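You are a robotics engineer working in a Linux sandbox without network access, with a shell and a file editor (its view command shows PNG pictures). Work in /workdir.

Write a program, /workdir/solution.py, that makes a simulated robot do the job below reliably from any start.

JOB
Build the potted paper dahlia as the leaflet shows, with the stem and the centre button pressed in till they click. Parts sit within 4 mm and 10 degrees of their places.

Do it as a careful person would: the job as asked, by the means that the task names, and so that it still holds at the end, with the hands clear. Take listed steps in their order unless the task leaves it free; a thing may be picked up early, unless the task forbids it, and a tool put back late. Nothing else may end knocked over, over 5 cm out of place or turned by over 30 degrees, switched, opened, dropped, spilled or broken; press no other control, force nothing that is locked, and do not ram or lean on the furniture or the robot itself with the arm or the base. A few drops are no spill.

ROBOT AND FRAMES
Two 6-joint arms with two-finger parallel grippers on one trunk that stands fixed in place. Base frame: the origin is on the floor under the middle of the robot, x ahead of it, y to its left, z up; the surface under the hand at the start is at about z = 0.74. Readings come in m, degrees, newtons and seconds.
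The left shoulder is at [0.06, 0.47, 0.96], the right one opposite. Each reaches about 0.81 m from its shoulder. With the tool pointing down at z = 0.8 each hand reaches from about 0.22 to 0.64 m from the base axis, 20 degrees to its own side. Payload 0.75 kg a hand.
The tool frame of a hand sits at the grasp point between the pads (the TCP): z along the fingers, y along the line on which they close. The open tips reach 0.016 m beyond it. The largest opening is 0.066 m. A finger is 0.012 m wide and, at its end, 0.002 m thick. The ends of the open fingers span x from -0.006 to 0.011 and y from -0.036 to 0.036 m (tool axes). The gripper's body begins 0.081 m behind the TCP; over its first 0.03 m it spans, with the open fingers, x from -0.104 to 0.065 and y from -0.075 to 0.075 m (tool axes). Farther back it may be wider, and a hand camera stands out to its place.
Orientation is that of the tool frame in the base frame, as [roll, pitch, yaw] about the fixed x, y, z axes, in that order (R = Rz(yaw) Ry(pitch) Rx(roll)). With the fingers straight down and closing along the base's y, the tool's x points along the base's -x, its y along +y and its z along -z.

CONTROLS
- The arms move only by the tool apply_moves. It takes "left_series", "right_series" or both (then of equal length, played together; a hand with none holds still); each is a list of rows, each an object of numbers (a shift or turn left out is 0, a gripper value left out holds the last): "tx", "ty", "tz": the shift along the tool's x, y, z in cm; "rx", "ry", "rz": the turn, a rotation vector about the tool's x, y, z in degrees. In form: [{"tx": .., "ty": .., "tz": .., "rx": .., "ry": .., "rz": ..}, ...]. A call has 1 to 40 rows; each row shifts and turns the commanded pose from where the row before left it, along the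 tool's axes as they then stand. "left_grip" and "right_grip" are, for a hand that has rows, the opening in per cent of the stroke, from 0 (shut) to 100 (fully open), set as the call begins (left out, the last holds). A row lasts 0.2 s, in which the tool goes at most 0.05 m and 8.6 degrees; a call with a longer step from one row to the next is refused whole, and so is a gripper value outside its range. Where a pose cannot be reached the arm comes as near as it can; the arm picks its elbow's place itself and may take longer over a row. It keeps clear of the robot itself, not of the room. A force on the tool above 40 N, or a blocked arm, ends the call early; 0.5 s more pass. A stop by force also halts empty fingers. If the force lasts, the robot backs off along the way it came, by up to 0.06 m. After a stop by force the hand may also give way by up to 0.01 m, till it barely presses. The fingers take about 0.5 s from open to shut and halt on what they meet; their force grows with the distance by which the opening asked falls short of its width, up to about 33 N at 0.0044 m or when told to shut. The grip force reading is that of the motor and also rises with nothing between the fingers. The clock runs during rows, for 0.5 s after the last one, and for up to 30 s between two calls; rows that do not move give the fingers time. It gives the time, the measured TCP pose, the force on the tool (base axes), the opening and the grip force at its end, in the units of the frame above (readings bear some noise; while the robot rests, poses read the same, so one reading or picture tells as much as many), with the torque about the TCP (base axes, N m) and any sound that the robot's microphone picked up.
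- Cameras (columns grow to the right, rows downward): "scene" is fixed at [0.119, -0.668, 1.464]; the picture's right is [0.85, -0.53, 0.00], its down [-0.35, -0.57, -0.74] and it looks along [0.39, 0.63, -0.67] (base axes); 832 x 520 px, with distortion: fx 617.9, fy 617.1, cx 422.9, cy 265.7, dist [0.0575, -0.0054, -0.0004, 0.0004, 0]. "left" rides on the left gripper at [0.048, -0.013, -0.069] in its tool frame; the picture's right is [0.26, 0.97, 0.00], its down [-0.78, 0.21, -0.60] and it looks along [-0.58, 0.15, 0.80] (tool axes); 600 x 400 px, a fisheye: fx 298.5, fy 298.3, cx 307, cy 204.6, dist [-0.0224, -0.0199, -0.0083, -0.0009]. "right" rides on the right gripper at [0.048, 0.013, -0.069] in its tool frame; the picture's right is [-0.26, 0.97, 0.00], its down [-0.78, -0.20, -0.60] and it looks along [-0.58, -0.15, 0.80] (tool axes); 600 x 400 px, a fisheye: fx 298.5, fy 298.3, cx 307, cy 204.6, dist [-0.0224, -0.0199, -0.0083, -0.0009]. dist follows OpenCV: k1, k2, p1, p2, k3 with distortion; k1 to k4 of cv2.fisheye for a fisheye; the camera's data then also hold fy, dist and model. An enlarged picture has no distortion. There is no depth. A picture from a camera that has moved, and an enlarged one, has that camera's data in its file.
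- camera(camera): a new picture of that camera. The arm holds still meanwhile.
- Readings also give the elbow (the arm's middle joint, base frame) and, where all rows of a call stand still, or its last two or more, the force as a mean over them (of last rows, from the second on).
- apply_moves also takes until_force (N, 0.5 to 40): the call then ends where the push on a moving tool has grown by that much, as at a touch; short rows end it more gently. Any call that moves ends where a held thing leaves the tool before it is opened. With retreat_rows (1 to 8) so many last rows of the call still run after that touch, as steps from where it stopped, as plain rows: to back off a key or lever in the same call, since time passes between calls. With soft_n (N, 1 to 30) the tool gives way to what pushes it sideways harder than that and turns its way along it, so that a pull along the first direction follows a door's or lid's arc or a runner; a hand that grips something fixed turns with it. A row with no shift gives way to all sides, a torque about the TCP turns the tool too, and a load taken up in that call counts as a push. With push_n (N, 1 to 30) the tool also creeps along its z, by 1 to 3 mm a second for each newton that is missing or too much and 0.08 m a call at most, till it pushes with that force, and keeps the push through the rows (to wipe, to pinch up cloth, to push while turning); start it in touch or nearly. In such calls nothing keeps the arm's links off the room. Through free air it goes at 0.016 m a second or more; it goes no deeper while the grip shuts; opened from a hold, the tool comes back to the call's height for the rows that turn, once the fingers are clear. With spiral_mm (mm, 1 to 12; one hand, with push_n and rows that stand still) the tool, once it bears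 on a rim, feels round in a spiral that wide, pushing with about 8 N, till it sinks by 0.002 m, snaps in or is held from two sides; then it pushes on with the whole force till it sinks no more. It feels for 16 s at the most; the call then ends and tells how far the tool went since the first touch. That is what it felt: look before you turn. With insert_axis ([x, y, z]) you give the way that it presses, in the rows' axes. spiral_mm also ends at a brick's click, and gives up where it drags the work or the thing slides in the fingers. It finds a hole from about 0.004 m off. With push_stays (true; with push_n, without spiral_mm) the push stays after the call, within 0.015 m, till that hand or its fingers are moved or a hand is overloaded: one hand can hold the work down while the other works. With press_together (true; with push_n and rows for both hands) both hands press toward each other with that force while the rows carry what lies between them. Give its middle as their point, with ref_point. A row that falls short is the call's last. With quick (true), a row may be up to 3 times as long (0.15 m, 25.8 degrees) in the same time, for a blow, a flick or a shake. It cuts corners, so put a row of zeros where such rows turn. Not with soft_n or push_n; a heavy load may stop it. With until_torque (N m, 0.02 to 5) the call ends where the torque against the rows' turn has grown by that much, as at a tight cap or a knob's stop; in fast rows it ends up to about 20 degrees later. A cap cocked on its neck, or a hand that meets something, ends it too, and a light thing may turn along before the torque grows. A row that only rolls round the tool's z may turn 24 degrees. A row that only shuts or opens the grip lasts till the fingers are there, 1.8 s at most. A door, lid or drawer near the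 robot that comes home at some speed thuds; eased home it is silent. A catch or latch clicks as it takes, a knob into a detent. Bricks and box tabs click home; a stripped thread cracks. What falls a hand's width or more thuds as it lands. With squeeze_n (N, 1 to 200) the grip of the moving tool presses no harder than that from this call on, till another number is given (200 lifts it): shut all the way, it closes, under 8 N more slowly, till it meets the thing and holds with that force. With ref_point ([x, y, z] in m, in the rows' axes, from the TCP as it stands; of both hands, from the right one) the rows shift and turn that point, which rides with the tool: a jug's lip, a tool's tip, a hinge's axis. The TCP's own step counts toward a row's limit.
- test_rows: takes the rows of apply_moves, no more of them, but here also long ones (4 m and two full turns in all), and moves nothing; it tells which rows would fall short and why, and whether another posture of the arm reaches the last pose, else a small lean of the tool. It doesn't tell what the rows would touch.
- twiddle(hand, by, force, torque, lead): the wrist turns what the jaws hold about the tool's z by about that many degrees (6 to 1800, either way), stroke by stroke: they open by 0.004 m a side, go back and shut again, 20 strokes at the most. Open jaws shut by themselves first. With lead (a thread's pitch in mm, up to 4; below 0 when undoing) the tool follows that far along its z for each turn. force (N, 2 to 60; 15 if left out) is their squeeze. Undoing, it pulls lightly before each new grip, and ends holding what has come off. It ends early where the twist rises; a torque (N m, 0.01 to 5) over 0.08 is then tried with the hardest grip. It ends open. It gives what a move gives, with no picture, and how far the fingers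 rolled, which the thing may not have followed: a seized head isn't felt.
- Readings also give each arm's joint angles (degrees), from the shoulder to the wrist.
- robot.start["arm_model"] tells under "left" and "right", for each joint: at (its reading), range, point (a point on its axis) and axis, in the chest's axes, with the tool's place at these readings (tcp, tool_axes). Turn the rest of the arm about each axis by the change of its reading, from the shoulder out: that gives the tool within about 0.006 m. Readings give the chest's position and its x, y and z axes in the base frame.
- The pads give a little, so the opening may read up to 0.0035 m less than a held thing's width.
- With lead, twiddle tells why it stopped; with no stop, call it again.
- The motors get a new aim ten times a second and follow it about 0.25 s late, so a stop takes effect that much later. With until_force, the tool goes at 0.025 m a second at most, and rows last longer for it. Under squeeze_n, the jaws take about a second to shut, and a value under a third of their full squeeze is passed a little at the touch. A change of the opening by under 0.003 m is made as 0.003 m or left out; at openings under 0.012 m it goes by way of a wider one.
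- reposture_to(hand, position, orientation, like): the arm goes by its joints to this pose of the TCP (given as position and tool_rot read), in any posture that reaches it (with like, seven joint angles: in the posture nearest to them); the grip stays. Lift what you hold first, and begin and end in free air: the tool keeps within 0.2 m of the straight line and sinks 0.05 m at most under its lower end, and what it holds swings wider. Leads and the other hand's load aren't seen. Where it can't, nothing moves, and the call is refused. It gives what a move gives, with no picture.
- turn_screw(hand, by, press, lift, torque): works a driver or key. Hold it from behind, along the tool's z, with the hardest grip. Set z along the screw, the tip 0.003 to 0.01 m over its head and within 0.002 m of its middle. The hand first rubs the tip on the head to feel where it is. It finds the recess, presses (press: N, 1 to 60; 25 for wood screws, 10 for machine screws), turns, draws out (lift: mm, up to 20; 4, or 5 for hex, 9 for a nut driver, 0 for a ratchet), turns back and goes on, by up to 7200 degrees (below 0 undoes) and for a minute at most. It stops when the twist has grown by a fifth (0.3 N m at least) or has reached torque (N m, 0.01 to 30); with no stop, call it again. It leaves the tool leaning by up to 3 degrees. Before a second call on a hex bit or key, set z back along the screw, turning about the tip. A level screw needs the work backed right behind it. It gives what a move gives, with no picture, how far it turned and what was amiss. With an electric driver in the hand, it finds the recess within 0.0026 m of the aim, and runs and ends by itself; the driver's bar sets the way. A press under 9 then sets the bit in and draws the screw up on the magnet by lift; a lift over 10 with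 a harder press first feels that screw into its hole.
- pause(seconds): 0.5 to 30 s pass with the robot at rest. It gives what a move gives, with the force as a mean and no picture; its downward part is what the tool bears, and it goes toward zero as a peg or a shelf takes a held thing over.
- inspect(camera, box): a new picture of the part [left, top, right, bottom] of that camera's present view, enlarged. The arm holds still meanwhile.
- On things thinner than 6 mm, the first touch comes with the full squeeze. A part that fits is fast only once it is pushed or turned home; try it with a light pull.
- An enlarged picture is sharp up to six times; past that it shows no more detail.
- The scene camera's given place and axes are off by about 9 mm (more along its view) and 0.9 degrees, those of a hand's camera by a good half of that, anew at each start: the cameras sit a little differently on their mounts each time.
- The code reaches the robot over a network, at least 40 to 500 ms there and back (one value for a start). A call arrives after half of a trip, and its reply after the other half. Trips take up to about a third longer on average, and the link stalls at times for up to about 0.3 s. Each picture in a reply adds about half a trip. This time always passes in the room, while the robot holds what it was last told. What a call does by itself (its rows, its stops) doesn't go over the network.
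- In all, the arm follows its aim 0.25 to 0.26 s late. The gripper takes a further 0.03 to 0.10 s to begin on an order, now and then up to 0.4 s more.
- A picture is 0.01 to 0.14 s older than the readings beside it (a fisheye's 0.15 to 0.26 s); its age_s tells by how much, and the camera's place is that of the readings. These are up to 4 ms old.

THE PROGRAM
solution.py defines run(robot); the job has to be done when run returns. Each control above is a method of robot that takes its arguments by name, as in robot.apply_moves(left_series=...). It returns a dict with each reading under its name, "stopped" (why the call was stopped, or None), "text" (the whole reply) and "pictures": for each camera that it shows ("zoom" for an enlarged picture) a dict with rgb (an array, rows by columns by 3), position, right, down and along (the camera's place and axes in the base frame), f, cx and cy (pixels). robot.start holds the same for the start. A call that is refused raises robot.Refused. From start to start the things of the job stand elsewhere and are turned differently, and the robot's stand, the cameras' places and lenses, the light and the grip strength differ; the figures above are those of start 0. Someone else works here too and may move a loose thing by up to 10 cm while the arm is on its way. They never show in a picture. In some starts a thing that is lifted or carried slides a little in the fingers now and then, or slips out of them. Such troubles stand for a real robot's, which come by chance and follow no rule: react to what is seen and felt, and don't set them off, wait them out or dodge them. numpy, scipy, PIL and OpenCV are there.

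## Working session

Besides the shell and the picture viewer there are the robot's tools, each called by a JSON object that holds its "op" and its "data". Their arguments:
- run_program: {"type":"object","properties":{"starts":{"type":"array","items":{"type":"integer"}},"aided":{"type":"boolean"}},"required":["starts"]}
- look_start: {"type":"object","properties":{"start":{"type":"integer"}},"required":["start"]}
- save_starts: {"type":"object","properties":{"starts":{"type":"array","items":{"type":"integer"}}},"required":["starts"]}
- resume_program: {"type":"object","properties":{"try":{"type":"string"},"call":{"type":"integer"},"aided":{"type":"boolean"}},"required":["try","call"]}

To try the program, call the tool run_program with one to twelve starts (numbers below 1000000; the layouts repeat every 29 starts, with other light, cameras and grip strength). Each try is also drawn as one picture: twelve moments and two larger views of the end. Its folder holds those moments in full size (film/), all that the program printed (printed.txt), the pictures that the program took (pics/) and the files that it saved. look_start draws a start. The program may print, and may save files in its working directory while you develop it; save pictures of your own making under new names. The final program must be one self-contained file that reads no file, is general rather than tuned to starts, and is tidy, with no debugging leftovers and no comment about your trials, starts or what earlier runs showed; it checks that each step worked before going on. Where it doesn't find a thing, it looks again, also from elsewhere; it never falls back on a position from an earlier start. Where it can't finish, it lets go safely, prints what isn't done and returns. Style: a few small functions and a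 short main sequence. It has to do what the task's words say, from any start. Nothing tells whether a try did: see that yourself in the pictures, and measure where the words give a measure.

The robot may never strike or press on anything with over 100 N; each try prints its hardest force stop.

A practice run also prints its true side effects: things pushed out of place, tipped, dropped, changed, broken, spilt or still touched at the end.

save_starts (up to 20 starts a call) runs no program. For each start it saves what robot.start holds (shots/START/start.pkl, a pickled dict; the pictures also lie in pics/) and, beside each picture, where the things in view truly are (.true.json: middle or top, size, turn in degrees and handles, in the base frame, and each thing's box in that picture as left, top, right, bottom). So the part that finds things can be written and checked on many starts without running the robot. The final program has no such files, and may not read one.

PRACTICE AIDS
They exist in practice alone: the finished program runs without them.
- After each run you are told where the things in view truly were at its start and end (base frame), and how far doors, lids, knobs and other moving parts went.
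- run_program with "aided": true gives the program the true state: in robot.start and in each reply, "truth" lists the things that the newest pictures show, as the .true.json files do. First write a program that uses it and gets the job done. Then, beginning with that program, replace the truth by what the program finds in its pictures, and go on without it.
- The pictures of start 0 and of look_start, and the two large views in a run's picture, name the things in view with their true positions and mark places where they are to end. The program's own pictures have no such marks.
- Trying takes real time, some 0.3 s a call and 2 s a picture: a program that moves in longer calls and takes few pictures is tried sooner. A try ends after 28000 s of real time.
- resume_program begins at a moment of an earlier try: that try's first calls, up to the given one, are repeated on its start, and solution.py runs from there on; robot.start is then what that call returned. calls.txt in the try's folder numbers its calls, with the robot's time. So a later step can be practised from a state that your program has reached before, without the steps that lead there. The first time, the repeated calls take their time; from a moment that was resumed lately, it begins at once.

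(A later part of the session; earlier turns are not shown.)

```bash
cd /workdir && cat src/00_head.py src/05_kit.py src/10_geometry.py src/20_view.py src/40_arm.py
```

```text
"""Builds the potted paper dahlia.

Each hand works with its camera on top, so that it looks straight down past the fingertips.
The arms first calibrate themselves on the parts that lie on the table. Then the stem is planted,
the rings are taken by their hubs and threaded on in the leaflet's order and turn, and the button
is pressed on. Lengths are in metres and angles in degrees.
"""
from collections import Counter, namedtuple
from contextlib import suppress
from itertools import product

import cv2
import numpy as np
from scipy.optimize import least_squares
from scipy.spatial.transform import Rotation

# ---------------------------------------------------------------- the kit

TABLE = 0.74
PLASTER, SOIL = TABLE + 0.047, TABLE + 0.049  # the top of the pot's filling, and where the first layer rests
STEM_RADIUS, STEM_FLAT, STEM_LENGTH, STEM_DEPTH = 0.00395, 0.00243, 0.221, 0.0315
STEM_TOP = PLASTER + STEM_LENGTH - STEM_DEPTH
BORE, BORE_MOUTH, POT_MOUTH = 0.0044, 0.005, 0.0059  # radii

# length, width: outline seen from above; rim: its height; hub: radius; pinch: height to grip at;
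# tips: how many leaves or petals; turn: of a tip against the large leaves, as in the leaflet
Part = namedtuple("Part", "colour length width rim hub height pinch tips turn", defaults=(0, 0.0))
PARTS = {
    "pot": Part("white", 0.080, 0.080, 0.047, POT_MOUTH, 0.047, 0.0),
    "felt disc": Part("grey", 0.054, 0.054, 0.0055, 0.0268, 0.011, 0.002),
    "sleeve": Part("green", 0.012, 0.013, 0.010, 0.007, 0.020, 0.007),
    "large leaves": Part("green", 0.152, 0.039, 0.007, 0.008, 0.012, 0.004, 2, 0.0),
    "small leaves": Part("green", 0.109, 0.029, 0.007, 0.008, 0.012, 0.004, 2, 90.0),
    "calyx": Part("green", 0.044, 0.046, 0.007, 0.009, 0.012, 0.004, 5, 0.0),
    "crimson ring": Part("pink", 0.121, 0.120, 0.009, 0.009, 0.010, 0.002, 12, 0.0),
    "dark pink ring": Part("pink", 0.106, 0.104, 0.011, 0.009, 0.010, 0.0025, 12, 15.0),
    "rose pink ring": Part("pink", 0.092, 0.088, 0.014, 0.009, 0.010, 0.003, 10, 0.0),
    "coral ring": Part("coral", 0.078, 0.076, 0.015, 0.009, 0.010, 0.003, 10, 18.0),
    "peach ring": Part("peach", 0.064, 0.062, 0.016, 0.009, 0.010, 0.0035, 8, 0.0),
    "cream ring": Part("cream", 0.050, 0.048, 0.016, 0.009, 0.010, 0.004, 8, 22.5),
    "stamen ring": Part("yellow", 0.022, 0.025, 0.007, 0.0109, 0.009, 0.0015),
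    "button": Part("brown", 0.015, 0.016, 0.009, 0.009, 0.018, 0.006),
}
ORDER = ["felt disc", "sleeve", "large leaves", "sleeve", "small leaves", "sleeve", "calyx", "crimson ring", "dark pink ring",
         "rose pink ring", "coral ring", "peach ring", "cream ring", "stamen ring", "button"]
# the hubs' tones relative to the table's
TONES = {"felt disc": (0.0, -0.11, -0.9), "crimson ring": (1.0, -0.72, -1.2), "dark pink ring": (0.7, -0.58, -0.63),
         "rose pink ring": (0.38, -0.38, -0.27), "coral ring": (0.25, -0.05, -0.1), "peach ring": (0.06, -0.04, 0.12),
         "cream ring": (-0.06, -0.1, 0.1), "stamen ring": (0.07, 1.17, 0.0), "button": (0.22, 0.08, -0.8),
         **{name: (-0.3, 0.28, -0.4) for name, part in PARTS.items() if part.colour == "green"}}
# ---------------------------------------------------------------- geometry

SIDE = {"left": -1.0, "right": 1.0}
UPPER_ARM, ELBOW_OFFSET, FOREARM, HAND = 0.3, 0.06, 0.2996, 0.1997
JOINT_LOW = np.array([-175, -104, 14, -175, 2, -175])
JOINT_HIGH = np.array([175, 71, 178, 175, 126, 175])
SLACK = np.array([5, 1.7, 10, 45, 14, 4])  # what a plan leaves free of these ranges
UP = np.array([0.0, 0.0, 1.0])
LEVEL = np.eye(3)


def frame(position=(0, 0, 0), rotation=None):
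    pose = np.eye(4)
    pose[:3, 3] = position
    if rotation is not None:
        pose[:3, :3] = rotation
    return pose


def turn(vector):
    return Rotation.from_rotvec(vector, degrees=True).as_matrix()


def turn_of(rotation):
    return Rotation.from_matrix(rotation).as_rotvec(degrees=True)


def about_y(angle):
    c, s = np.cos(np.radians(angle)), np.sin(np.radians(angle))
    return np.array([[c, 0, s], [0, 1, 0], [-s, 0, c]])


def about_z(angle):
    c, s = np.cos(np.radians(angle)), np.sin(np.radians(angle))
    return np.array([[c, -s, 0], [s, c, 0], [0, 0, 1]])


def apply(pose, points):
    return np.asarray(points) @ pose[:3, :3].T + pose[:3, 3]


def raised(pose, height):
    return frame(height * UP) @ pose


def unit(vector):
    return vector / np.linalg.norm(vector, axis=-1, keepdims=True)


def bearing(vector):
    return np.degrees(np.arctan2(vector[1], vector[0]))


def heading(angle):
    angle = np.radians(angle)
    return np.stack([np.cos(angle), np.sin(angle), 0 * angle], -1)


def wrap(angle, period=360.0):
    return (angle + period / 2) % period - period / 2


def apart(a, b):
    """Distance in plan view."""
    return np.linalg.norm(np.atleast_1d(a)[..., :2] - np.atleast_1d(b)[..., :2], axis=-1)


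def hand_rotation(azimuth, tilt):
    """Fingers lean from straight down toward the azimuth and close level; the camera is on top."""
    return about_z(azimuth) @ about_y(180 - tilt) @ about_z(180)


def shoulder(hand):
    return np.array([0.06, -0.47 * SIDE[hand], 0.96])


def forward(hand, q):
    """Tool pose and elbow position of the nominal arm."""
    side = SIDE[hand]
    upper = about_z(side * q[0]) @ about_y(q[1])
    elbow = shoulder(hand) + upper @ (ELBOW_OFFSET, 0, UPPER_ARM)
    fore = upper @ about_y(q[2])
    tool = fore @ about_z(side * q[3]) @ about_y(q[4]) @ about_z(side * q[5])
    return frame(elbow + fore[:, 2] * FOREARM + tool[:, 2] * HAND, tool), elbow


def inverse(hand, pose):
    """Joint angles of the nominal arm for a tool pose; the elbow is straight if that is too far."""
    side = SIDE[hand]
    wrist = pose[:3, 3] - pose[:3, 2] * HAND - shoulder(hand)
    upper, skew = np.hypot(UPPER_ARM, ELBOW_OFFSET), np.arctan2(ELBOW_OFFSET, UPPER_ARM)
    cosine = np.clip((wrist @ wrist - upper ** 2 - FOREARM ** 2) / (2 * upper * FOREARM), -1, 1)
    bend = np.arccos(cosine)
    lean = np.arctan2(np.hypot(*wrist[:2]), wrist[2]) - np.arctan2(FOREARM * np.sin(bend), upper + FOREARM * cosine)
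    m = (about_z(bearing(wrist)) @ about_y(np.degrees(lean + bend))).T @ pose[:3, :3]
    return np.array([side * bearing(wrist), np.degrees(lean - skew), np.degrees(bend + skew), side * bearing(m[:, 2]),
                     np.degrees(np.arccos(np.clip(m[2, 2], -1, 1))), side * bearing((-m[2, 0], m[2, 1]))])


# ---------------------------------------------------------------- pictures

class View:
    """A picture with its camera's lens and pose, and the pose of the hand that took it."""

    def __init__(self, picture, pose=None, hand=None):
        self.rgb, self.hand = picture["rgb"], hand
        left, _, right = np.linalg.svd(np.array([picture["right"], picture["down"], picture["along"]]).T)
        self.pose = frame(picture["position"], left @ right) if pose is None else pose
        self.focal = np.array([picture["f"], picture.get("fy", picture["f"])])
        self.middle = np.array([picture["cx"], picture["cy"]])
        self.fisheye = np.asarray(picture["dist"]) if picture.get("model") == "fisheye" else None

    @property
    def eye(self):
        return self.pose[:3, 3]

    def project(self, points):
        local = (np.asarray(points) - self.eye) @ self.pose[:3, :3]
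        if self.fisheye is None:
            return local[..., :2] / np.maximum(local[..., 2:], 1e-6) * self.focal + self.middle
        radius = np.linalg.norm(local[..., :2], axis=-1, keepdims=True) + 1e-12
        angle = np.minimum(np.arctan2(radius, local[..., 2:]), 1.2)
        return local[..., :2] / radius * self._bent(angle) * self.focal + self.middle

    def ray(self, pixels):
        flat = (np.asarray(pixels, float) - self.middle) / self.focal
        radius = np.linalg.norm(flat, axis=-1, keepdims=True) + 1e-12
        angle = np.arctan(radius) if self.fisheye is None else radius.copy()
        for _ in range(0 if self.fisheye is None else 12):
            angle += radius - self._bent(angle)
        return np.concatenate([flat / radius * np.sin(angle), np.cos(angle)], -1) @ self.pose[:3, :3].T

    def sample(self, points):
        """Colours at a two-dimensional array of points; black outside the picture."""
        pixels = self.project(points).astype(np.float32)
        return cv2.remap(self.rgb.astype(np.float32), pixels[..., 0], pixels[..., 1], cv2.INTER_LINEAR)

    def tone_at(self, points, blur=0.8):
        """Tones relative to the table's at a two-dimensional array of points."""
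        return tones(cv2.GaussianBlur(self.sample(points), (0, 0), blur)) - wood_tone(tones(self.rgb[::3, ::3]))

    def _bent(self, angle):
        return angle * (1 + angle ** 2 * np.polyval(self.fisheye[::-1], angle ** 2))


def plan_grid(middle, reach, step, lean=LEVEL):
    """A grid of points round the middle; if it is level, rows run along y and columns along x."""
    offsets = np.arange(-round(reach / step), round(reach / step) + 1) * step
    return middle + offsets[:, None] * lean[:, 0] + offsets[:, None, None] * lean[:, 1]


def tones(rgb):
    """Logarithms of red over green, green over blue, and green."""
    logs = np.log(rgb + 4.0)
    return np.stack([logs[..., 0] - logs[..., 1], logs[..., 1] - logs[..., 2], logs[..., 1]], -1)


def wood_tone(tone):
    """The tone of the table, which is most of what is bright and yellowish."""
    flat = tone.reshape(-1, 3)
    flat = flat[(flat[:, 0] > 0) & (flat[:, 0] < 0.4) & (flat[:, 1] > 0.17) & (flat[:, 1] < 0.65) & (flat[:, 2] > 4.1)]
    if len(flat) < 200:
        return np.array([0.18, 0.34, 5.15])
    return np.median(flat[flat[:, 2] > np.percentile(flat[:, 2], 85) - 0.6], axis=0)




# ---------------------------------------------------------------- the arms

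PINCH = np.array([-0.002, 0.0, 0.016])  # the fingertips' lowest corner, in tool axes
FULL_OPENING = 0.066
TRAVEL = 1.025  # the height for long moves
SAG = np.array([0.0, 0.95, 0.55, 0.0, 0.1, 0.0])  # how far the joints usually hang from their aims
FRICTION = np.array([0.15, 0.65, 0.45, 0.2, 0.25, 0.3])  # and how far they trail them on top of that
SOFTNESS = np.degrees(1 / np.array([100, 350, 305, 53, 90, 50]))  # degrees that they give for a newton metre


class Mishap(Exception):
    """A step did not work out."""


class Arm:
    """One arm with its calibration. Its poses are true poses of the tool's axes at the pinch point."""

    reply = None  # the newest readings, which hold both arms

    def __init__(self, robot, hand):
        self.robot, self.hand = robot, hand
        self.offsets, self.base, self.mount = np.zeros(6), np.eye(4), np.eye(4)
        Arm.reply = robot.start
        self.aim, self.lag, self.drift = self.joints, SAG, np.zeros(3)
        self.focus = np.zeros(3)  # the point, in the hand's axes, that short moves steer
        self.origin = None  # the pose in which it took what it holds
        self.snaps = 0
        self.camera = np.linalg.inv(self.read_pose) @ View(robot.start["pictures"][hand]).pose

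    def reading(self, name):
        return self.reply[f"{self.hand}_{name}"]

    @property
    def read_pose(self):
        return frame(self.reading("position"), Rotation.from_euler("xyz", self.reading("tool_rot"), degrees=True).as_matrix())

    @property
    def joints(self):
        return inverse(self.hand, self.read_pose)

    @property
    def pose(self):
        return self.pose_at(self.joints)

    def pose_at(self, joints):
        return self.base @ forward(self.hand, joints + self.offsets)[0] @ frame(PINCH)

    def camera_at(self, joints):
        return self.pose_at(joints) @ frame(-PINCH) @ self.mount @ self.camera

    def joints_for(self, pose):
        return inverse(self.hand, np.linalg.inv(self.base) @ pose @ frame(-PINCH)) - self.offsets

    def solve(self, pose, slack):
        """Joint readings for a pose; None if it is out of reach or within the slack of a joint's end."""
        joints = self.joints_for(pose)
        return joints if np.all((joints > JOINT_LOW + slack) & (joints < JOINT_HIGH - slack)) else None

    def reach(self, pose):
        """Joint readings for a pose, or for one close by if it is just out of reach."""
        joints = np.clip(self.joints_for(pose), JOINT_LOW + 1.5, JOINT_HIGH - 0.5)
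        if np.linalg.norm((self.pose_at(joints) - pose)[:3, 3]) > 0.03:
            raise Mishap(f"the {self.hand} arm does not reach there")
        return joints

    def above(self, pose, height):
        """The pose so much higher, with the hand leaning outward as far as it takes to keep the elbow bent."""
        for lean in np.arange(0, max(1, 53 - np.degrees(np.arccos(-pose[2, 2]))), 3):
            higher = frame(pose[:3, 3] + height * UP, turn(lean * unit(np.cross(pose[:3, 2], UP))) @ pose[:3, :3])
            if self.joints_for(higher)[2] > 21 + 50 * height:
                break
        return higher

    def play(self, aims, **options):
        """Sends the arm through joint aims, a row for each."""
        poses = [forward(self.hand, joints)[0] for joints in [self.aim, *aims]]
        steps = [np.linalg.inv(a) @ b for a, b in zip(poses, poses[1:])]
        rows = [dict(zip(("tx", "ty", "tz", "rx", "ry", "rz"), np.r_[100 * s[:3, 3], turn_of(s[:3, :3])].tolist())) for s in steps]
        self.aim = aims[-1]
        for first in range(0, len(rows), 40):
            Arm.reply = self.robot.apply_moves(**{f"{self.hand}_series": rows[first:first + 40]}, **options)
            dbg_reply(self)
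            self.snaps += "snap" in str(self.reply.get("heard"))
            if self.reply["stopped"]:
                self.reset(self.joints)
                raise Mishap(f"the {self.hand} arm was stopped")

    def path(self, joints, stride):
        """Aims on the way to a posture: straight in joint space, but with the shoulder keeping the hand from sinking."""
        for count in range(1, 200):
            aims = np.linspace(self.aim, joints, count + 1)
            places = np.array([forward(self.hand, q)[0][:3, 3] for q in aims])
            sinking = np.linspace(places[0, 2], places[-1, 2], count + 1) - places[:, 2]
            aims[:, 1] -= np.degrees(np.maximum(sinking, 0) / apart(places, shoulder(self.hand)))
            poses = [forward(self.hand, q)[0] for q in aims]
            if all(np.linalg.norm((b - a)[:3, 3]) < stride and np.trace(a[:3, :3].T @ b[:3, :3]) > 2.98 for a, b in zip(poses, poses[1:])):
                return aims[1:]

    def reset(self, joints):
        """Goes to a posture by the robot's own means, after which the commanded pose is known again."""
        self.aim, self.lag, self.drift = joints - SAG, SAG, np.zeros(3)
        pose = forward(self.hand, self.aim)[0]
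        angles = Rotation.from_matrix(pose[:3, :3]).as_euler("xyz", degrees=True)
        with suppress(self.robot.Refused):  # so close to the other arm, the next move has to make do without
            Arm.reply = self.robot.reposture_to(hand=self.hand, position=pose[:3, 3].tolist(), orientation=angles.tolist(),
                                                like=np.insert(self.aim, 2, 0.0).tolist())

    def swing(self, pose):
        """A long move through free air, slower with something in the hand."""
        joints = self.reach(pose)
        self.play([*self.path(joints - SAG, 0.045 if self.origin is None else 0.02), joints - SAG])
        self.reset(joints)

    def step(self, pose, push=0.0, shake=False):
        """A short move, with a downward push in newtons, that allows for the drift seen so far and learns from its miss.
        A shake of the wrist at its end brings the arm closer to its aim."""
        joints = self.reach(frame(-self.drift) @ pose)
        levers = np.array([(self.pose_at(joints + nudge) - self.pose_at(joints))[2, 3] for nudge in 0.01 * np.eye(6)]) / np.radians(0.01)
        aims = self.path(joints - self.lag - push * levers * SOFTNESS, 0.02)
        self.play([*aims[:-1], *(aims[-1] + (0, 0, 0, 0, 0, roll) for roll in ((1.3, -1.3, 0) if shake else (0,)))])
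        self.drift = self.drift + 0.3 * self.miss(pose)
        dbg_step(self, pose)

    def miss(self, pose):
        return apply(self.pose - pose, self.focus)

    def lead(self, start, end):
        """Has the aims run ahead of the joints by their friction, for moves in this direction."""
        self.lag = SAG - FRICTION * np.clip((self.reach(end) - self.reach(start)) / 0.3, -1, 1)

    def lower(self, pose, shake=False, give=0.014):
        """Comes straight down on a pose in ever shorter steps, unless it is held up by more than it gives; gives the miss."""
        height = (self.pose - pose)[2, 3]
        self.lead(raised(pose, 0.02), pose)
        while height > 0:
            height -= height if height < 0.0025 else np.clip(0.33 * height, 0.0017, 0.06)
            self.step(self.above(pose, height), shake=shake and height < 0.05)
            if (self.pose - pose)[2, 3] > height + give:
                break
        return self.miss(pose)

    def settle(self, pose):
        """Comes down on a pose and corrects until it misses it by little in plan view."""
        self.lower(pose, shake=True)
        for _ in range(4):
            if apart(self.miss(pose), (0, 0)) > 0.0007:
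                self.step(pose, shake=True)

    def lift(self, pose, height):
        """Goes straight up from a pose, slowly at first."""
        self.lead(pose, raised(pose, 0.02))
        self.drift = self.drift * (0.35, 0.35, 0.0)  # most of it came from friction on the way down
        for rise in (0.004, 0.01, 0.02, 0.04, 0.08, 0.14, 0.2):
            if (self.pose - pose)[2, 3] < rise < 0.8 * height:
                self.step(self.above(pose, rise))
        self.step(self.above(pose, height))

    def press(self, floor):
        """Pushes straight down, harder and harder, until something snaps or the hand has sunk to that height."""
        start, snaps = self.pose, self.snaps
        for push in np.arange(1.5, 29, 1.5):
            self.step(raised(start, (self.pose - start)[2, 3]), push)
            if self.snaps > snaps or self.pose[2, 3] < floor:
                break
        self.drift[2] = 0.0
        self.step(raised(start, (self.pose - start)[2, 3]))

    def grip(self, opening, **options):
        self.play([self.aim] * 2, **{f"{self.hand}_grip": min(100.0, 100 * opening / FULL_OPENING)}, **options)

    def release(self, opening):
        """Opens the fingers and goes straight up."""
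        pose, self.origin, self.focus = self.pose, None, np.zeros(3)
        self.grip(opening)
        self.lift(pose, TRAVEL - pose[2, 3])

    def joints_in(self, picture):
        return inverse(self.hand, View(picture).pose @ np.linalg.inv(self.camera))

    def view_of(self, picture):
        joints = self.joints_in(picture)
        return View(picture, self.camera_at(joints), self.pose_at(joints))

    def look(self):
        return self.view_of(self.robot.camera(camera=self.hand)["pictures"][self.hand])

    def zoom(self, point, reach):
        """An enlarged picture of the surroundings of a point."""
        view = View(self.robot.start["pictures"][self.hand], self.camera_at(self.joints))
        half = np.clip(reach / np.linalg.norm(point - view.eye) * view.focal[0], 50, 190)
        middle = np.clip(view.project(point), half, np.array(view.rgb.shape[1::-1]) - half)
        box = np.r_[middle - half, middle + half].round().astype(int).tolist()
        return self.view_of(self.robot.inspect(camera=self.hand, box=box)["pictures"]["zoom"])
```

```bash
cd /workdir && cat src/50_calibrate.py src/60_plan.py src/70_bench.py
```

```text
# ---------------------------------------------------------------- self-calibration

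# likely errors of the joints' zeros, the arm's foot (shift, turn) and the camera's mount (shift, turn)
ERROR_SPREAD = np.repeat([1.0, 3.0, 0.008, 0.5, 0.004, 0.5], 3)
FINGERTIPS = np.array([[0.008, -0.0335, 0.016], [0.008, 0.0335, 0.016]])


def set_errors(arm, errors):
    errors = errors * ERROR_SPREAD
    foot = frame(shoulder(arm.hand))
    arm.offsets = errors[:6]
    arm.base = foot @ frame(errors[6:9], turn(errors[9:12])) @ np.linalg.inv(foot)
    arm.mount = frame(errors[12:15], turn(errors[15:18]))


def calibrate(arms, shots):
    """Adjusts the arms' errors until the pictures agree on where the parts lie; gives the misfit in pixels."""
    seen = [(index, s) for index, (arm, picture) in enumerate(shots) for s in sightings(arm.view_of(picture)) if s.whole and s.name != "sleeve"]
    names = sorted({s.name for _, s in seen})
    places = np.array([np.median([s.position for _, s in seen if s.name == name], axis=0) for name in names])
    seen = [(index, s) for index, s in seen if apart(s.position, places[names.index(s.name)]) < 0.08]
    which_shot, which_place = np.array([(index, names.index(s.name)) for index, s in seen]).T
    rays = np.array([unit(s.position - s.view.eye) @ s.view.pose[:3, :3] for _, s in seen])
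    postures = [(arm, arm.joints_in(picture)) for arm, picture in shots]
    tip_rays = [fingertip_rays(arm, [picture for owner, picture in shots if owner is arm]) for arm in arms]
    count = len(arms) * len(ERROR_SPREAD)

    def misfits(x):
        for arm, errors in zip(arms, np.split(x[:count], len(arms))):
            set_errors(arm, errors)
        poses = np.array([arm.camera_at(joints) for arm, joints in postures])[which_shot]
        points = places + np.pad(x[count:].reshape(-1, 2), ((0, 0), (0, 1))) * 0.01
        parts = np.einsum("ni,nij->nj", unit(points[which_place] - poses[:, :3, 3]), poses[:, :3, :3]) - rays
        tips = [unit(apply(np.linalg.inv(arm.mount @ arm.camera), FINGERTIPS)) - tip for arm, tip in zip(arms, tip_rays)]
        return 300 * np.vstack([parts, *tips])

    x = np.zeros(count + 2 * len(names))
    for scale in (10.0, 3.0, 1.2, 1.2):
        weights = 1 / np.hypot(1, np.linalg.norm(misfits(x), axis=1, keepdims=True) / scale)
        x = least_squares(lambda y: np.r_[(misfits(y) * weights).ravel(), 0.6 * y[:count]], x, max_nfev=4).x
    dbg('calibration', np.median(np.linalg.norm(misfits(x), axis=1)))
    return np.median(np.linalg.norm(misfits(x), axis=1))


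def fingertip_rays(arm, pictures):
    """Rays, in the camera's axes, to the upper corners of the open fingers, which alone stay dark in all pictures."""
    view = View(pictures[0], arm.camera)
    brightest = np.max([p["rgb"][..., 1] / np.percentile(p["rgb"][..., 1], 90) for p in pictures], axis=0).astype(np.float32)
    rays = []
    for tip in FINGERTIPS:
        middle = view.project(tip)
        outward = unit(view.project(tip + (0.001, -0.001 * np.sign(tip[1]) * 0.6, 0.001)) - middle)
        pixels = plan_grid(np.r_[middle, 0], 45, 0.25)[..., :2].astype(np.float32)
        patch = cv2.remap(brightest, pixels[..., 0], pixels[..., 1], cv2.INTER_CUBIC)
        finger = max(outlines(patch < 0.55, 3), key=cv2.contourArea)[:, 0]
        corner = finger[np.argsort(finger @ outward)[-5:]]
        rays.append(view.ray(pixels[corner[:, 1], corner[:, 0]].mean(axis=0)) @ arm.camera[:3, :3])
    return np.array(rays)


# ---------------------------------------------------------------- room for the hand

def hand_balls(opening):
    """The hand as balls (x, y, z, radius) in tool axes: fingers, body, wrist and the two cameras."""
    fingers = [(0, side * (opening / 2 + out), z, radius) for out, z, radius in ((0.011, -0.02, 0.014), (0.019, -0.055, 0.022)) for side in (-1, 1)]
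    body = [(0, y * 0.025, -0.1, 0.029) for y in (-2, -1, 0, 1, 2)] + [(0, 0, -0.15, 0.042), (0, 0, -0.2, 0.042)]
    return np.array(fingers + body + [(-0.05, 0, -0.115, 0.024), (-0.09, -0.01, -0.117, 0.025), (-0.09, 0.01, -0.117, 0.025), (0.05, 0, -0.08, 0.027)])


HAND_BALLS, OPEN_HAND_BALLS = hand_balls(0.026), hand_balls(FULL_OPENING)
DECK_FRONT, DECK_TOP = 0.186, 0.84  # the robot's own deck, which it keeps clear of
SKEWS = [sign * skew for skew in range(5, 93, 3) for sign in (1, -1)]
TIGHT = 10.0  # the strain of a stance in which the hand may brush something
Stance = namedtuple("Stance", "strain arm azimuth tilt lean")  # the angles are taken in the axes of a leaning part


def clearance(arm, joints, columns):
    """How far hand and forearm stay from upright columns (x, y, radius, top) when they come down to a posture."""
    read, elbow = forward(arm.hand, joints)
    balls, points = apply(read, OPEN_HAND_BALLS[:, :3]), apply(arm.pose_at(joints), HAND_BALLS[:, :3] - PINCH)
    deck = np.min(np.hypot(np.maximum(balls[:, 0] - DECK_FRONT, 0), np.maximum(balls[:, 2] - DECK_TOP, 0)) - HAND_BALLS[:, 3])
    if deck < 0 or np.any(points[4:, 2] - HAND_BALLS[4:, 3] < TABLE + 0.003):
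        return -1.0
    points = np.vstack([points, np.linspace(points[10], elbow, 7)[1:]])
    beside = np.maximum(apart(points[:, None], columns[:, :3]) - columns[:, 2], 0)
    above = np.maximum(points[:, 2:] - columns[:, 3], 0)
    return min(deck + 0.012, np.min(np.hypot(beside, above) - np.r_[HAND_BALLS[:, 3], [0.042] * 6][:, None]))


def at_travel(arm, pose):
    return arm.above(pose, TRAVEL - pose[2, 3])


def strain(arm, pose, columns, slack=SLACK):
    """How awkward it is to come straight down to a pose; infinite if the arm can't or has no room."""
    low, high = arm.solve(pose, slack), arm.solve(raised(pose, 0.05 if pose[2, 3] < SOIL + 0.1 else 1.01 - pose[2, 3]), slack)
    room = -1.0 if low is None or high is None else clearance(arm, low, columns)
    top = arm.solve(at_travel(arm, pose), 0.7 * slack + (0, 0, 35 * (TRAVEL - pose[2, 3]), 0, 0, 0)) if room > -0.003 else None
    if top is None or abs(low - top).max() > 100:
        return np.inf
    tight = TIGHT + (0.007 - room) * 600 if room < 0.007 else max(0, 0.025 - room) * 60
    return tight + max(0, 45 - min(low[2], high[2])) / 25 + max(0, 35 - min(low[4], high[4])) / 20


def stances(arms, point, tilts, columns, lean=LEVEL):
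    """The ways in which a hand can come straight down to a point, best first."""
    found = []
    for arm, tilt, skew in product(arms, tilts, SKEWS):
        stance = Stance(abs(abs(skew) - 28) / 80 + abs(abs(tilt) - 30) / 15, arm, bearing(point - shoulder(arm.hand)) + skew, tilt, lean)
        roll = abs(posed(stance, point)[2, 1])
        awkward = 3 * roll + strain(arm, posed(stance, point), columns) if roll < (0.1 if tilt < 0 else 0.6) else np.inf
        if awkward < np.inf:
            found.append(stance._replace(strain=stance.strain + awkward))
    return sorted(found, key=lambda stance: stance.strain)


def posed(stance, point):
    return frame(point, stance.lean @ hand_rotation(stance.azimuth, stance.tilt))


def skew_side(stance, point):
    """The wrist has to roll nearly a full turn to get from one side to the other."""
    return wrap(stance.azimuth - bearing(point - shoulder(stance.arm.hand))) > 0


def pinch_point(thing):
    if lying(thing):
        return np.r_[(middle_of(thing) + 0.002 * thing.lean[:, 2])[:2], TABLE + 0.004]
    return thing.position - (PARTS[thing.name].height - PARTS[thing.name].pinch) * thing.lean[:, 2]


def period(part):
    """Turns by this much look alike, since the leaves, which count as the zero, are alike after half a turn."""
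    return 360 / np.lcm(part.tips, 2)


def seat_height(layer):
    return SOIL + sum(PARTS[name].height for name in ORDER[:layer])


def last_layer(name):
    return len(ORDER) - 1 - ORDER[::-1].index(name)


def overlap(columns, others, margin):
    return np.any(apart(columns[:, None], others) < columns[:, 2:3] + others[:, 2] + margin)


def footprint(thing):
    """A part as upright columns."""
    part = PARTS[thing.name]
    spots = np.linspace(-0.5, 0.5, 7) * (part.length - part.width) if part.tips == 2 else [0.0]
    return np.array([[*(middle_of(thing) + spot * heading(thing.turn))[:2], part.width / 2 + 0.003, thing.position[2] + max(0, part.rim - part.height)]
                     for spot in spots])


# ---------------------------------------------------------------- what is where, and which way to take it

# x, y (to the hand's own side), z, skew and tilt of the poses from which the table is surveyed
LOOKOUTS = [(0.30, 0.14, 1.03, -20, 26), (0.38, 0.30, 1.06, -55, 42), (0.55, 0.28, 1.03, -25, 32), (0.45, 0.08, 1.04, -45, 40),
            (0.32, 0.12, 1.03, 60, 24), (0.36, 0.02, 1.06, 25, 44), (0.53, 0.12, 1.03, 50, 30), (0.48, 0.28, 1.03, 20, 40),
            (0.28, 0.28, 1.03, 35, 35)]
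THREADING_TILTS = (30, 35, 26, 40, 21)
TILTS = (*THREADING_TILTS, 44, 14)
SIDEWAYS_TILTS = (-47, -53, -60, -70)
GUIDED = 0.085  # how far a hand can go down the stem before its camera comes near the top


def perch(arm, x, y, z, skew, tilt):
    point = np.array([x, -SIDE[arm.hand] * y, z])
    return frame(point, hand_rotation(bearing(point - shoulder(arm.hand)) - SIDE[arm.hand] * skew, tilt))


def resting(arm):
    return perch(arm, 0.25, 0.42, 1.05, -25 if arm.aim[5] > 0 else 25, 20)


class Bench:
    """The robot's arms and all that is known of the table."""

    def __init__(self, robot):
        self.arms = [Arm(robot, hand) for hand in SIDE]
        self.loose, self.built, self.views = [], [], []
        self.misses = []  # place, hand and azimuth of each grasp that failed
        self.pot = self.holder = self.leaflet = self.table = self.turn = None
        self.planted = self.clicked = False
        self.handled, self.offered = None, False  # the name of the part that was taken last, and whether it has got to the stem
        for arm in self.arms:
            arm.reset(arm.reach(resting(arm)))

    def rest(self, arm):
        if apart(arm.pose[:3, 3], resting(arm)[:3, 3]) > 0.03:
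            if arm.pose[2, 3] < TRAVEL - 0.012:
                arm.lift(arm.pose, TRAVEL - arm.pose[2, 3])
            arm.swing(resting(arm))

    def go_above(self, arm, pose):
        self.rest(self.other(arm))
        arm.swing(at_travel(arm, pose))

    def find_pot(self, arm):
        """Looks for the pot with one hand."""
        seen = []
        for lookout in (LOOKOUTS[0], LOOKOUTS[4], LOOKOUTS[8]):
            arm.swing(perch(arm, *lookout))
            seen += sightings(arm.look())
        self.pot = next((thing.position for thing in gather(seen) if thing.name == "pot"), self.pot)

    def other(self, arm):
        return self.arms[arm is self.arms[0]]

    def survey(self):
        """Looks at the table from all sides and finds everything anew; the first time it also calibrates the arms."""
        shots = []
        for arm in self.arms:
            self.rest(self.other(arm))
            arm.grip(FULL_OPENING)
            for lookout in LOOKOUTS:
                arm.swing(perch(arm, *lookout))
                shots.append((arm, arm.robot.camera(camera=arm.hand)["pictures"][arm.hand]))
            self.rest(arm)
        if not self.views:
            calibrate(self.arms, shots)
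        self.views = [arm.view_of(picture) for arm, picture in shots]
        dbg_views('survey', self.views)
        things = [thing for thing in gather([s for view in self.views for s in sightings(view)]) if thing.votes > 2]
        if self.leaflet is None:
            self.leaflet, self.table = leaflet_columns(self.views), table_outline(self.views)
        if self.planted and self.stack < STEM_TOP - 0.03:
            stem = find_upright_stem(self.views, self.pot, 0.16, [max(self.stack, STEM_TOP - 0.06) + 0.004, STEM_TOP - 0.004])
            self.pot = self.pot if stem is None else np.r_[stem[1, :2], PLASTER]
        elif not self.planted:
            self.pot = next((thing.position for thing in things if thing.name == "pot"), None)
            stem = find_upright_stem(self.views, np.array([0.5, 0.05]), 0.4, TABLE + np.array([0.07, 0.12, 0.17, 0.21]))
            self.holder = None if stem is None else np.r_[stem[1, :2], TABLE]
        dbg('survey', self.pot, self.holder, *[f'\n   {t.name} {t.position * 1000} {t.turn:.0f} {t.votes}' for t in things])
        if self.holder is None or self.pot is None:
            raise Mishap("the stem or the pot is not to be seen")
        self.find_parts(things)

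    def find_parts(self, things):
        """Lists the parts that are still wanted. One that shows badly, or may have fallen, is sought by its hub."""
        if any([t.name] == self.built[-1:] != ["sleeve"] and leaning(self.views, t.name, t.position) for t in things):
            self.built = self.built[:-1]  # the top layer has come off again
        wanted, self.loose = ORDER[len(self.built):], []
        seen = [thing for name in set(wanted) for thing in [t for t in things if t.name == name][:wanted.count(name)]]
        for thing in seen:
            if thing.name == "sleeve":
                thing = toppled(self.views, thing) or thing
            elif thing.name == self.handled:
                thing = leaning(self.views, thing.name, thing.position)
            if thing and all(apart(middle_of(thing), middle_of(other)) > 0.008 for other in self.loose):
                self.loose.append(thing)
        hubs = self.stray_hubs() if self.lost else []
        for misfit, name, index in sorted((tone_misfit(self.views, hub, name), name, index) for name in set(self.lost) for index, hub in enumerate(hubs)):
            if misfit < 0.25 and name in self.lost and all(np.linalg.norm(t.position - hubs[index]) > 0.008 for t in self.loose):
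                self.loose.extend(filter(None, [leaning(self.views, name, hubs[index])]))
        self.loose.extend(t for t in seen if t.name in self.lost and t.name != "sleeve")
        if self.offered and self.handled in self.lost and tone_misfit(self.views, self.seat, self.handled) < 0.35:
            self.count_in(self.handled)
        dbg('parts', 'lost', self.lost, 'built', len(self.built), [(t.name, t.position * 1000, turn_of(t.lean)) for t in self.loose if askew(t)])
        self.offered = False

    def stray_hubs(self):
        """Round things on the table and on the flower, apart from the holes of the pot and the holder."""
        hubs = round_things(self.views, np.array([0.45, 0.06]), 0.4, TABLE + np.arange(0.009, 0.05, 0.005))
        hubs += round_things(self.views, self.pot, 0.11, np.arange(SOIL + 0.004, self.stack + 0.04, 0.005))
        return [hub for hub in hubs if apart(hub, np.array([self.pot, self.holder])).min() > 0.01 and self.inside(hub) > -0.005]

    def count_in(self, name):
        self.built, self.handled, self.offered = [*self.built, name], None, False
        self.clicked = self.clicked and name != "button"

    @property
    def lost(self):
        return list((Counter(ORDER[len(self.built):]) - Counter(thing.name for thing in self.loose)).elements())

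    @property
    def seat(self):
        """Where the next layer's top belongs."""
        return np.r_[self.pot[:2], self.stack + PARTS[ORDER[len(self.built)]].height]

    @property
    def top(self):
        return np.r_[self.pot[:2], STEM_TOP]

    @property
    def stack(self):
        return seat_height(len(self.built))

    def fixtures(self):
        stem = [] if self.planted else [[*self.holder[:2], 0.008, TABLE + 0.23]]
        return np.vstack([self.leaflet, [*self.holder[:2], 0.04, TABLE + 0.037], *stem])

    def flower(self, layers):
        """The pot and the stem with so many layers, as upright columns."""
        columns, top = [[*self.pot[:2], 0.046, TABLE + 0.05], [*self.pot[:2], 0.008, STEM_TOP]], SOIL
        for name in ORDER[:layers]:
            top += PARTS[name].height
            columns.extend(footprint(Thing(name, np.r_[self.pot[:2], top], self.turn + PARTS[name].turn, 0)))
        return np.array(columns)

    @property
    def finished(self):
        return self.clicked and self.built == ORDER

    @property
    def layers(self):
        return len(self.built) if self.planted else None

    def obstacles(self, thing, layers):
        """All but this part that stands about with so many layers on the stem, or with the stem still in its holder."""
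        others = [footprint(t) for t in self.loose if t.name in ORDER[layers:] and apart(middle_of(t), middle_of(thing)) > 0.001]
        if layers is None:
            return np.vstack([self.fixtures(), self.flower(0)[:1], *others])
        return np.vstack([self.fixtures()[:len(self.leaflet) + 1], self.flower(layers), *others])

    def ways_to(self, thing, tilts, layers):
        """Stances to take a loose part, if possible unlike those in which the fingers have missed it."""
        ways = stances(self.arms, pinch_point(thing), SIDEWAYS_TILTS if lying(thing) else tilts, self.obstacles(thing, layers), thing.lean)
        misses = [(hand, azimuth) for place, hand, azimuth in self.misses if apart(place, thing.position) < 0.01]
        return [way for way in ways if all(way.arm.hand != hand or abs(wrap(way.azimuth - azimuth)) > 14 for hand, azimuth in misses)] or ways

    def ways_to_shift(self, thing):
        """Stances to take a lying sleeve without standing it up, best by its flanks or by its ends."""
        ways = stances(self.arms, pinch_point(thing), (*TILTS, 1), self.obstacles(thing, self.layers))
        ways = [way._replace(strain=way.strain + abs(wrap(way.azimuth - bearing(thing.lean[:, 2]), 90)) / 12) for way in ways]
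        return sorted(ways, key=lambda way: way.strain)

    def way_out(self, thing, layers):
        """The shift that gets a part out from under the flower."""
        outward, flower = heading(bearing(thing.position - self.pot)), self.flower(layers or 0)[2:]
        shift = np.zeros(3)
        while overlap(footprint(thing._replace(position=thing.position + shift)), flower[flower[:, 3] > thing.position[2]], 0.003):
            shift = shift + 0.005 * outward
        return shift

    def release_point(self, layer):
        """Where the fingertips let go of a layer."""
        return np.r_[self.pot[:2], max(seat_height(layer) + PARTS[ORDER[layer]].pinch + 0.004, STEM_TOP - GUIDED)]

    def route(self, thing, layer):
        """The best pair of stances to take a part and to thread it as that layer, turned as the leaflet shows; None if there is none."""
        if askew(thing) or self.way_out(thing, layer).any():
            return None
        part, point = PARTS[thing.name], self.release_point(layer)
        puts = stances(self.arms, point, THREADING_TILTS, self.leaflet)
        routes = []
        for take in self.ways_to(thing, THREADING_TILTS, layer):
            for put in puts:
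                off = wrap(thing.turn + put.azimuth - take.azimuth - self.turn - part.turn, period(part)) if part.tips else 0.0
                if put.arm is take.arm and put.tilt == take.tilt and abs(off) < 1.6 and take.strain + put.strain < TIGHT:
                    roll = skew_side(take, thing.position) != skew_side(put, point)
                    routes.append((take.strain + put.strain + 1.5 * roll, take, put))
        return min(routes, key=lambda route: route[0], default=None)

    def next_part(self):
        """The loose part that goes on next, with its route."""
        layer = len(self.built)
        choices = [(thing, self.route(thing, layer)) for thing in self.loose if thing.name == ORDER[layer]]
        if not choices:
            raise Mishap(f"the {ORDER[layer]} is not to be seen")
        return min(choices, key=lambda choice: choice[1][0] if choice[1] else np.inf)

    def choose_turn(self):
        """Turns the flower so that both pairs of leaves are easy to put on, and else as the leaflet does."""
        scores = {}
        for self.turn in range(0, 180, 15):
            routes = [self.route(thing, ORDER.index(thing.name)) for thing in self.loose if PARTS[thing.name].tips == 2]
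            scores[self.turn] = sum(route[0] if route else 10.0 for route in routes) + abs(self.turn - 90) / 200
        self.turn = min(scores, key=scores.get)

    def hemmed_in(self, thing):
        """Whether the growing flower would leave the hands no room at a part."""
        layer = last_layer(thing.name)
        return self.way_out(thing, layer).any() or self.effort(thing, layer) >= TIGHT

    def effort(self, thing, layers):
        return min((way.strain for way in self.ways_to(thing, TILTS, layers)), default=np.inf)

    def inside(self, spot):
        """How far a spot is from the table's edge."""
        return cv2.pointPolygonTest(self.table, spot[:2].tolist(), True)

    def has_room(self, spot, radius, obstacles):
        return self.inside(spot) > max(0.7 * radius, 0.03) and not overlap(np.array([[*spot[:2], radius]]), obstacles, 0.012)

    def free_spots(self, thing, arm):
        """Places on the table for a part's top, best first: near to where it is and to the arms, and not too near to the pot."""
        part, obstacles = PARTS[thing.name], self.obstacles(thing, self.layers)
        threaders = [put.arm for put in stances(self.arms, self.release_point(last_layer(thing.name)), THREADING_TILTS, self.leaflet)[:1]]
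        spots = np.array(list(product(np.arange(0.235, 0.6, 0.025), np.arange(-0.3, 0.41, 0.025), [TABLE + part.height])))
        costs = apart(spots, thing.position) + 3 * np.maximum(0.19 - apart(spots, self.pot), 0)
        costs += sum(5 * np.maximum(apart(spots, shoulder(each.hand)) - 0.57, 0) for each in [arm, *threaders])
        return [spot for spot in spots[np.argsort(costs)] if self.has_room(spot, max(part.width / 2, 0.016), obstacles)]

    def better_place(self, thing, ways):
        """One of these stances to take a part, one to put it down where it is handier, and the part as it lies there; None if there are none."""
        obstacles, takes = self.obstacles(thing, self.layers), {(way.arm, way.tilt): way for way in ways[::-1]}
        for take in sorted(takes.values(), key=lambda way: way.strain)[:3]:
            shifted = lying(thing) and take.tilt > 0
            for spot in self.free_spots(thing, take.arm)[:25]:
                tilts = take.tilt + np.array([0] if take.tilt > 0 else [0, 10, 18])
                drops = stances([take.arm], pinch_point(Thing(thing.name, spot, 0.0)), tilts, obstacles)
                for drop in drops[:24:4] if shifted or PARTS[thing.name].tips == 2 else drops[:1]:
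                    swung = drop.azimuth - take.azimuth
                    moved = Thing(thing.name, spot, thing.turn + swung, 0, about_z(swung) @ thing.lean @ about_z(-swung) if shifted else LEVEL)
                    if drop.strain < TIGHT and not overlap(footprint(moved), obstacles, 0.008) and self.handy(moved):
                        return take, drop, moved
        return None

    def handy(self, thing):
        """Whether a part has a route to the stem, or if it lies on its side, whether it can be stood up."""
        if lying(thing):
            return any(way.strain < 0.5 * TIGHT for end in both_ends(thing) for way in self.ways_to(end, TILTS, self.layers))
        return self.route(thing, last_layer(thing.name)) is not None
```

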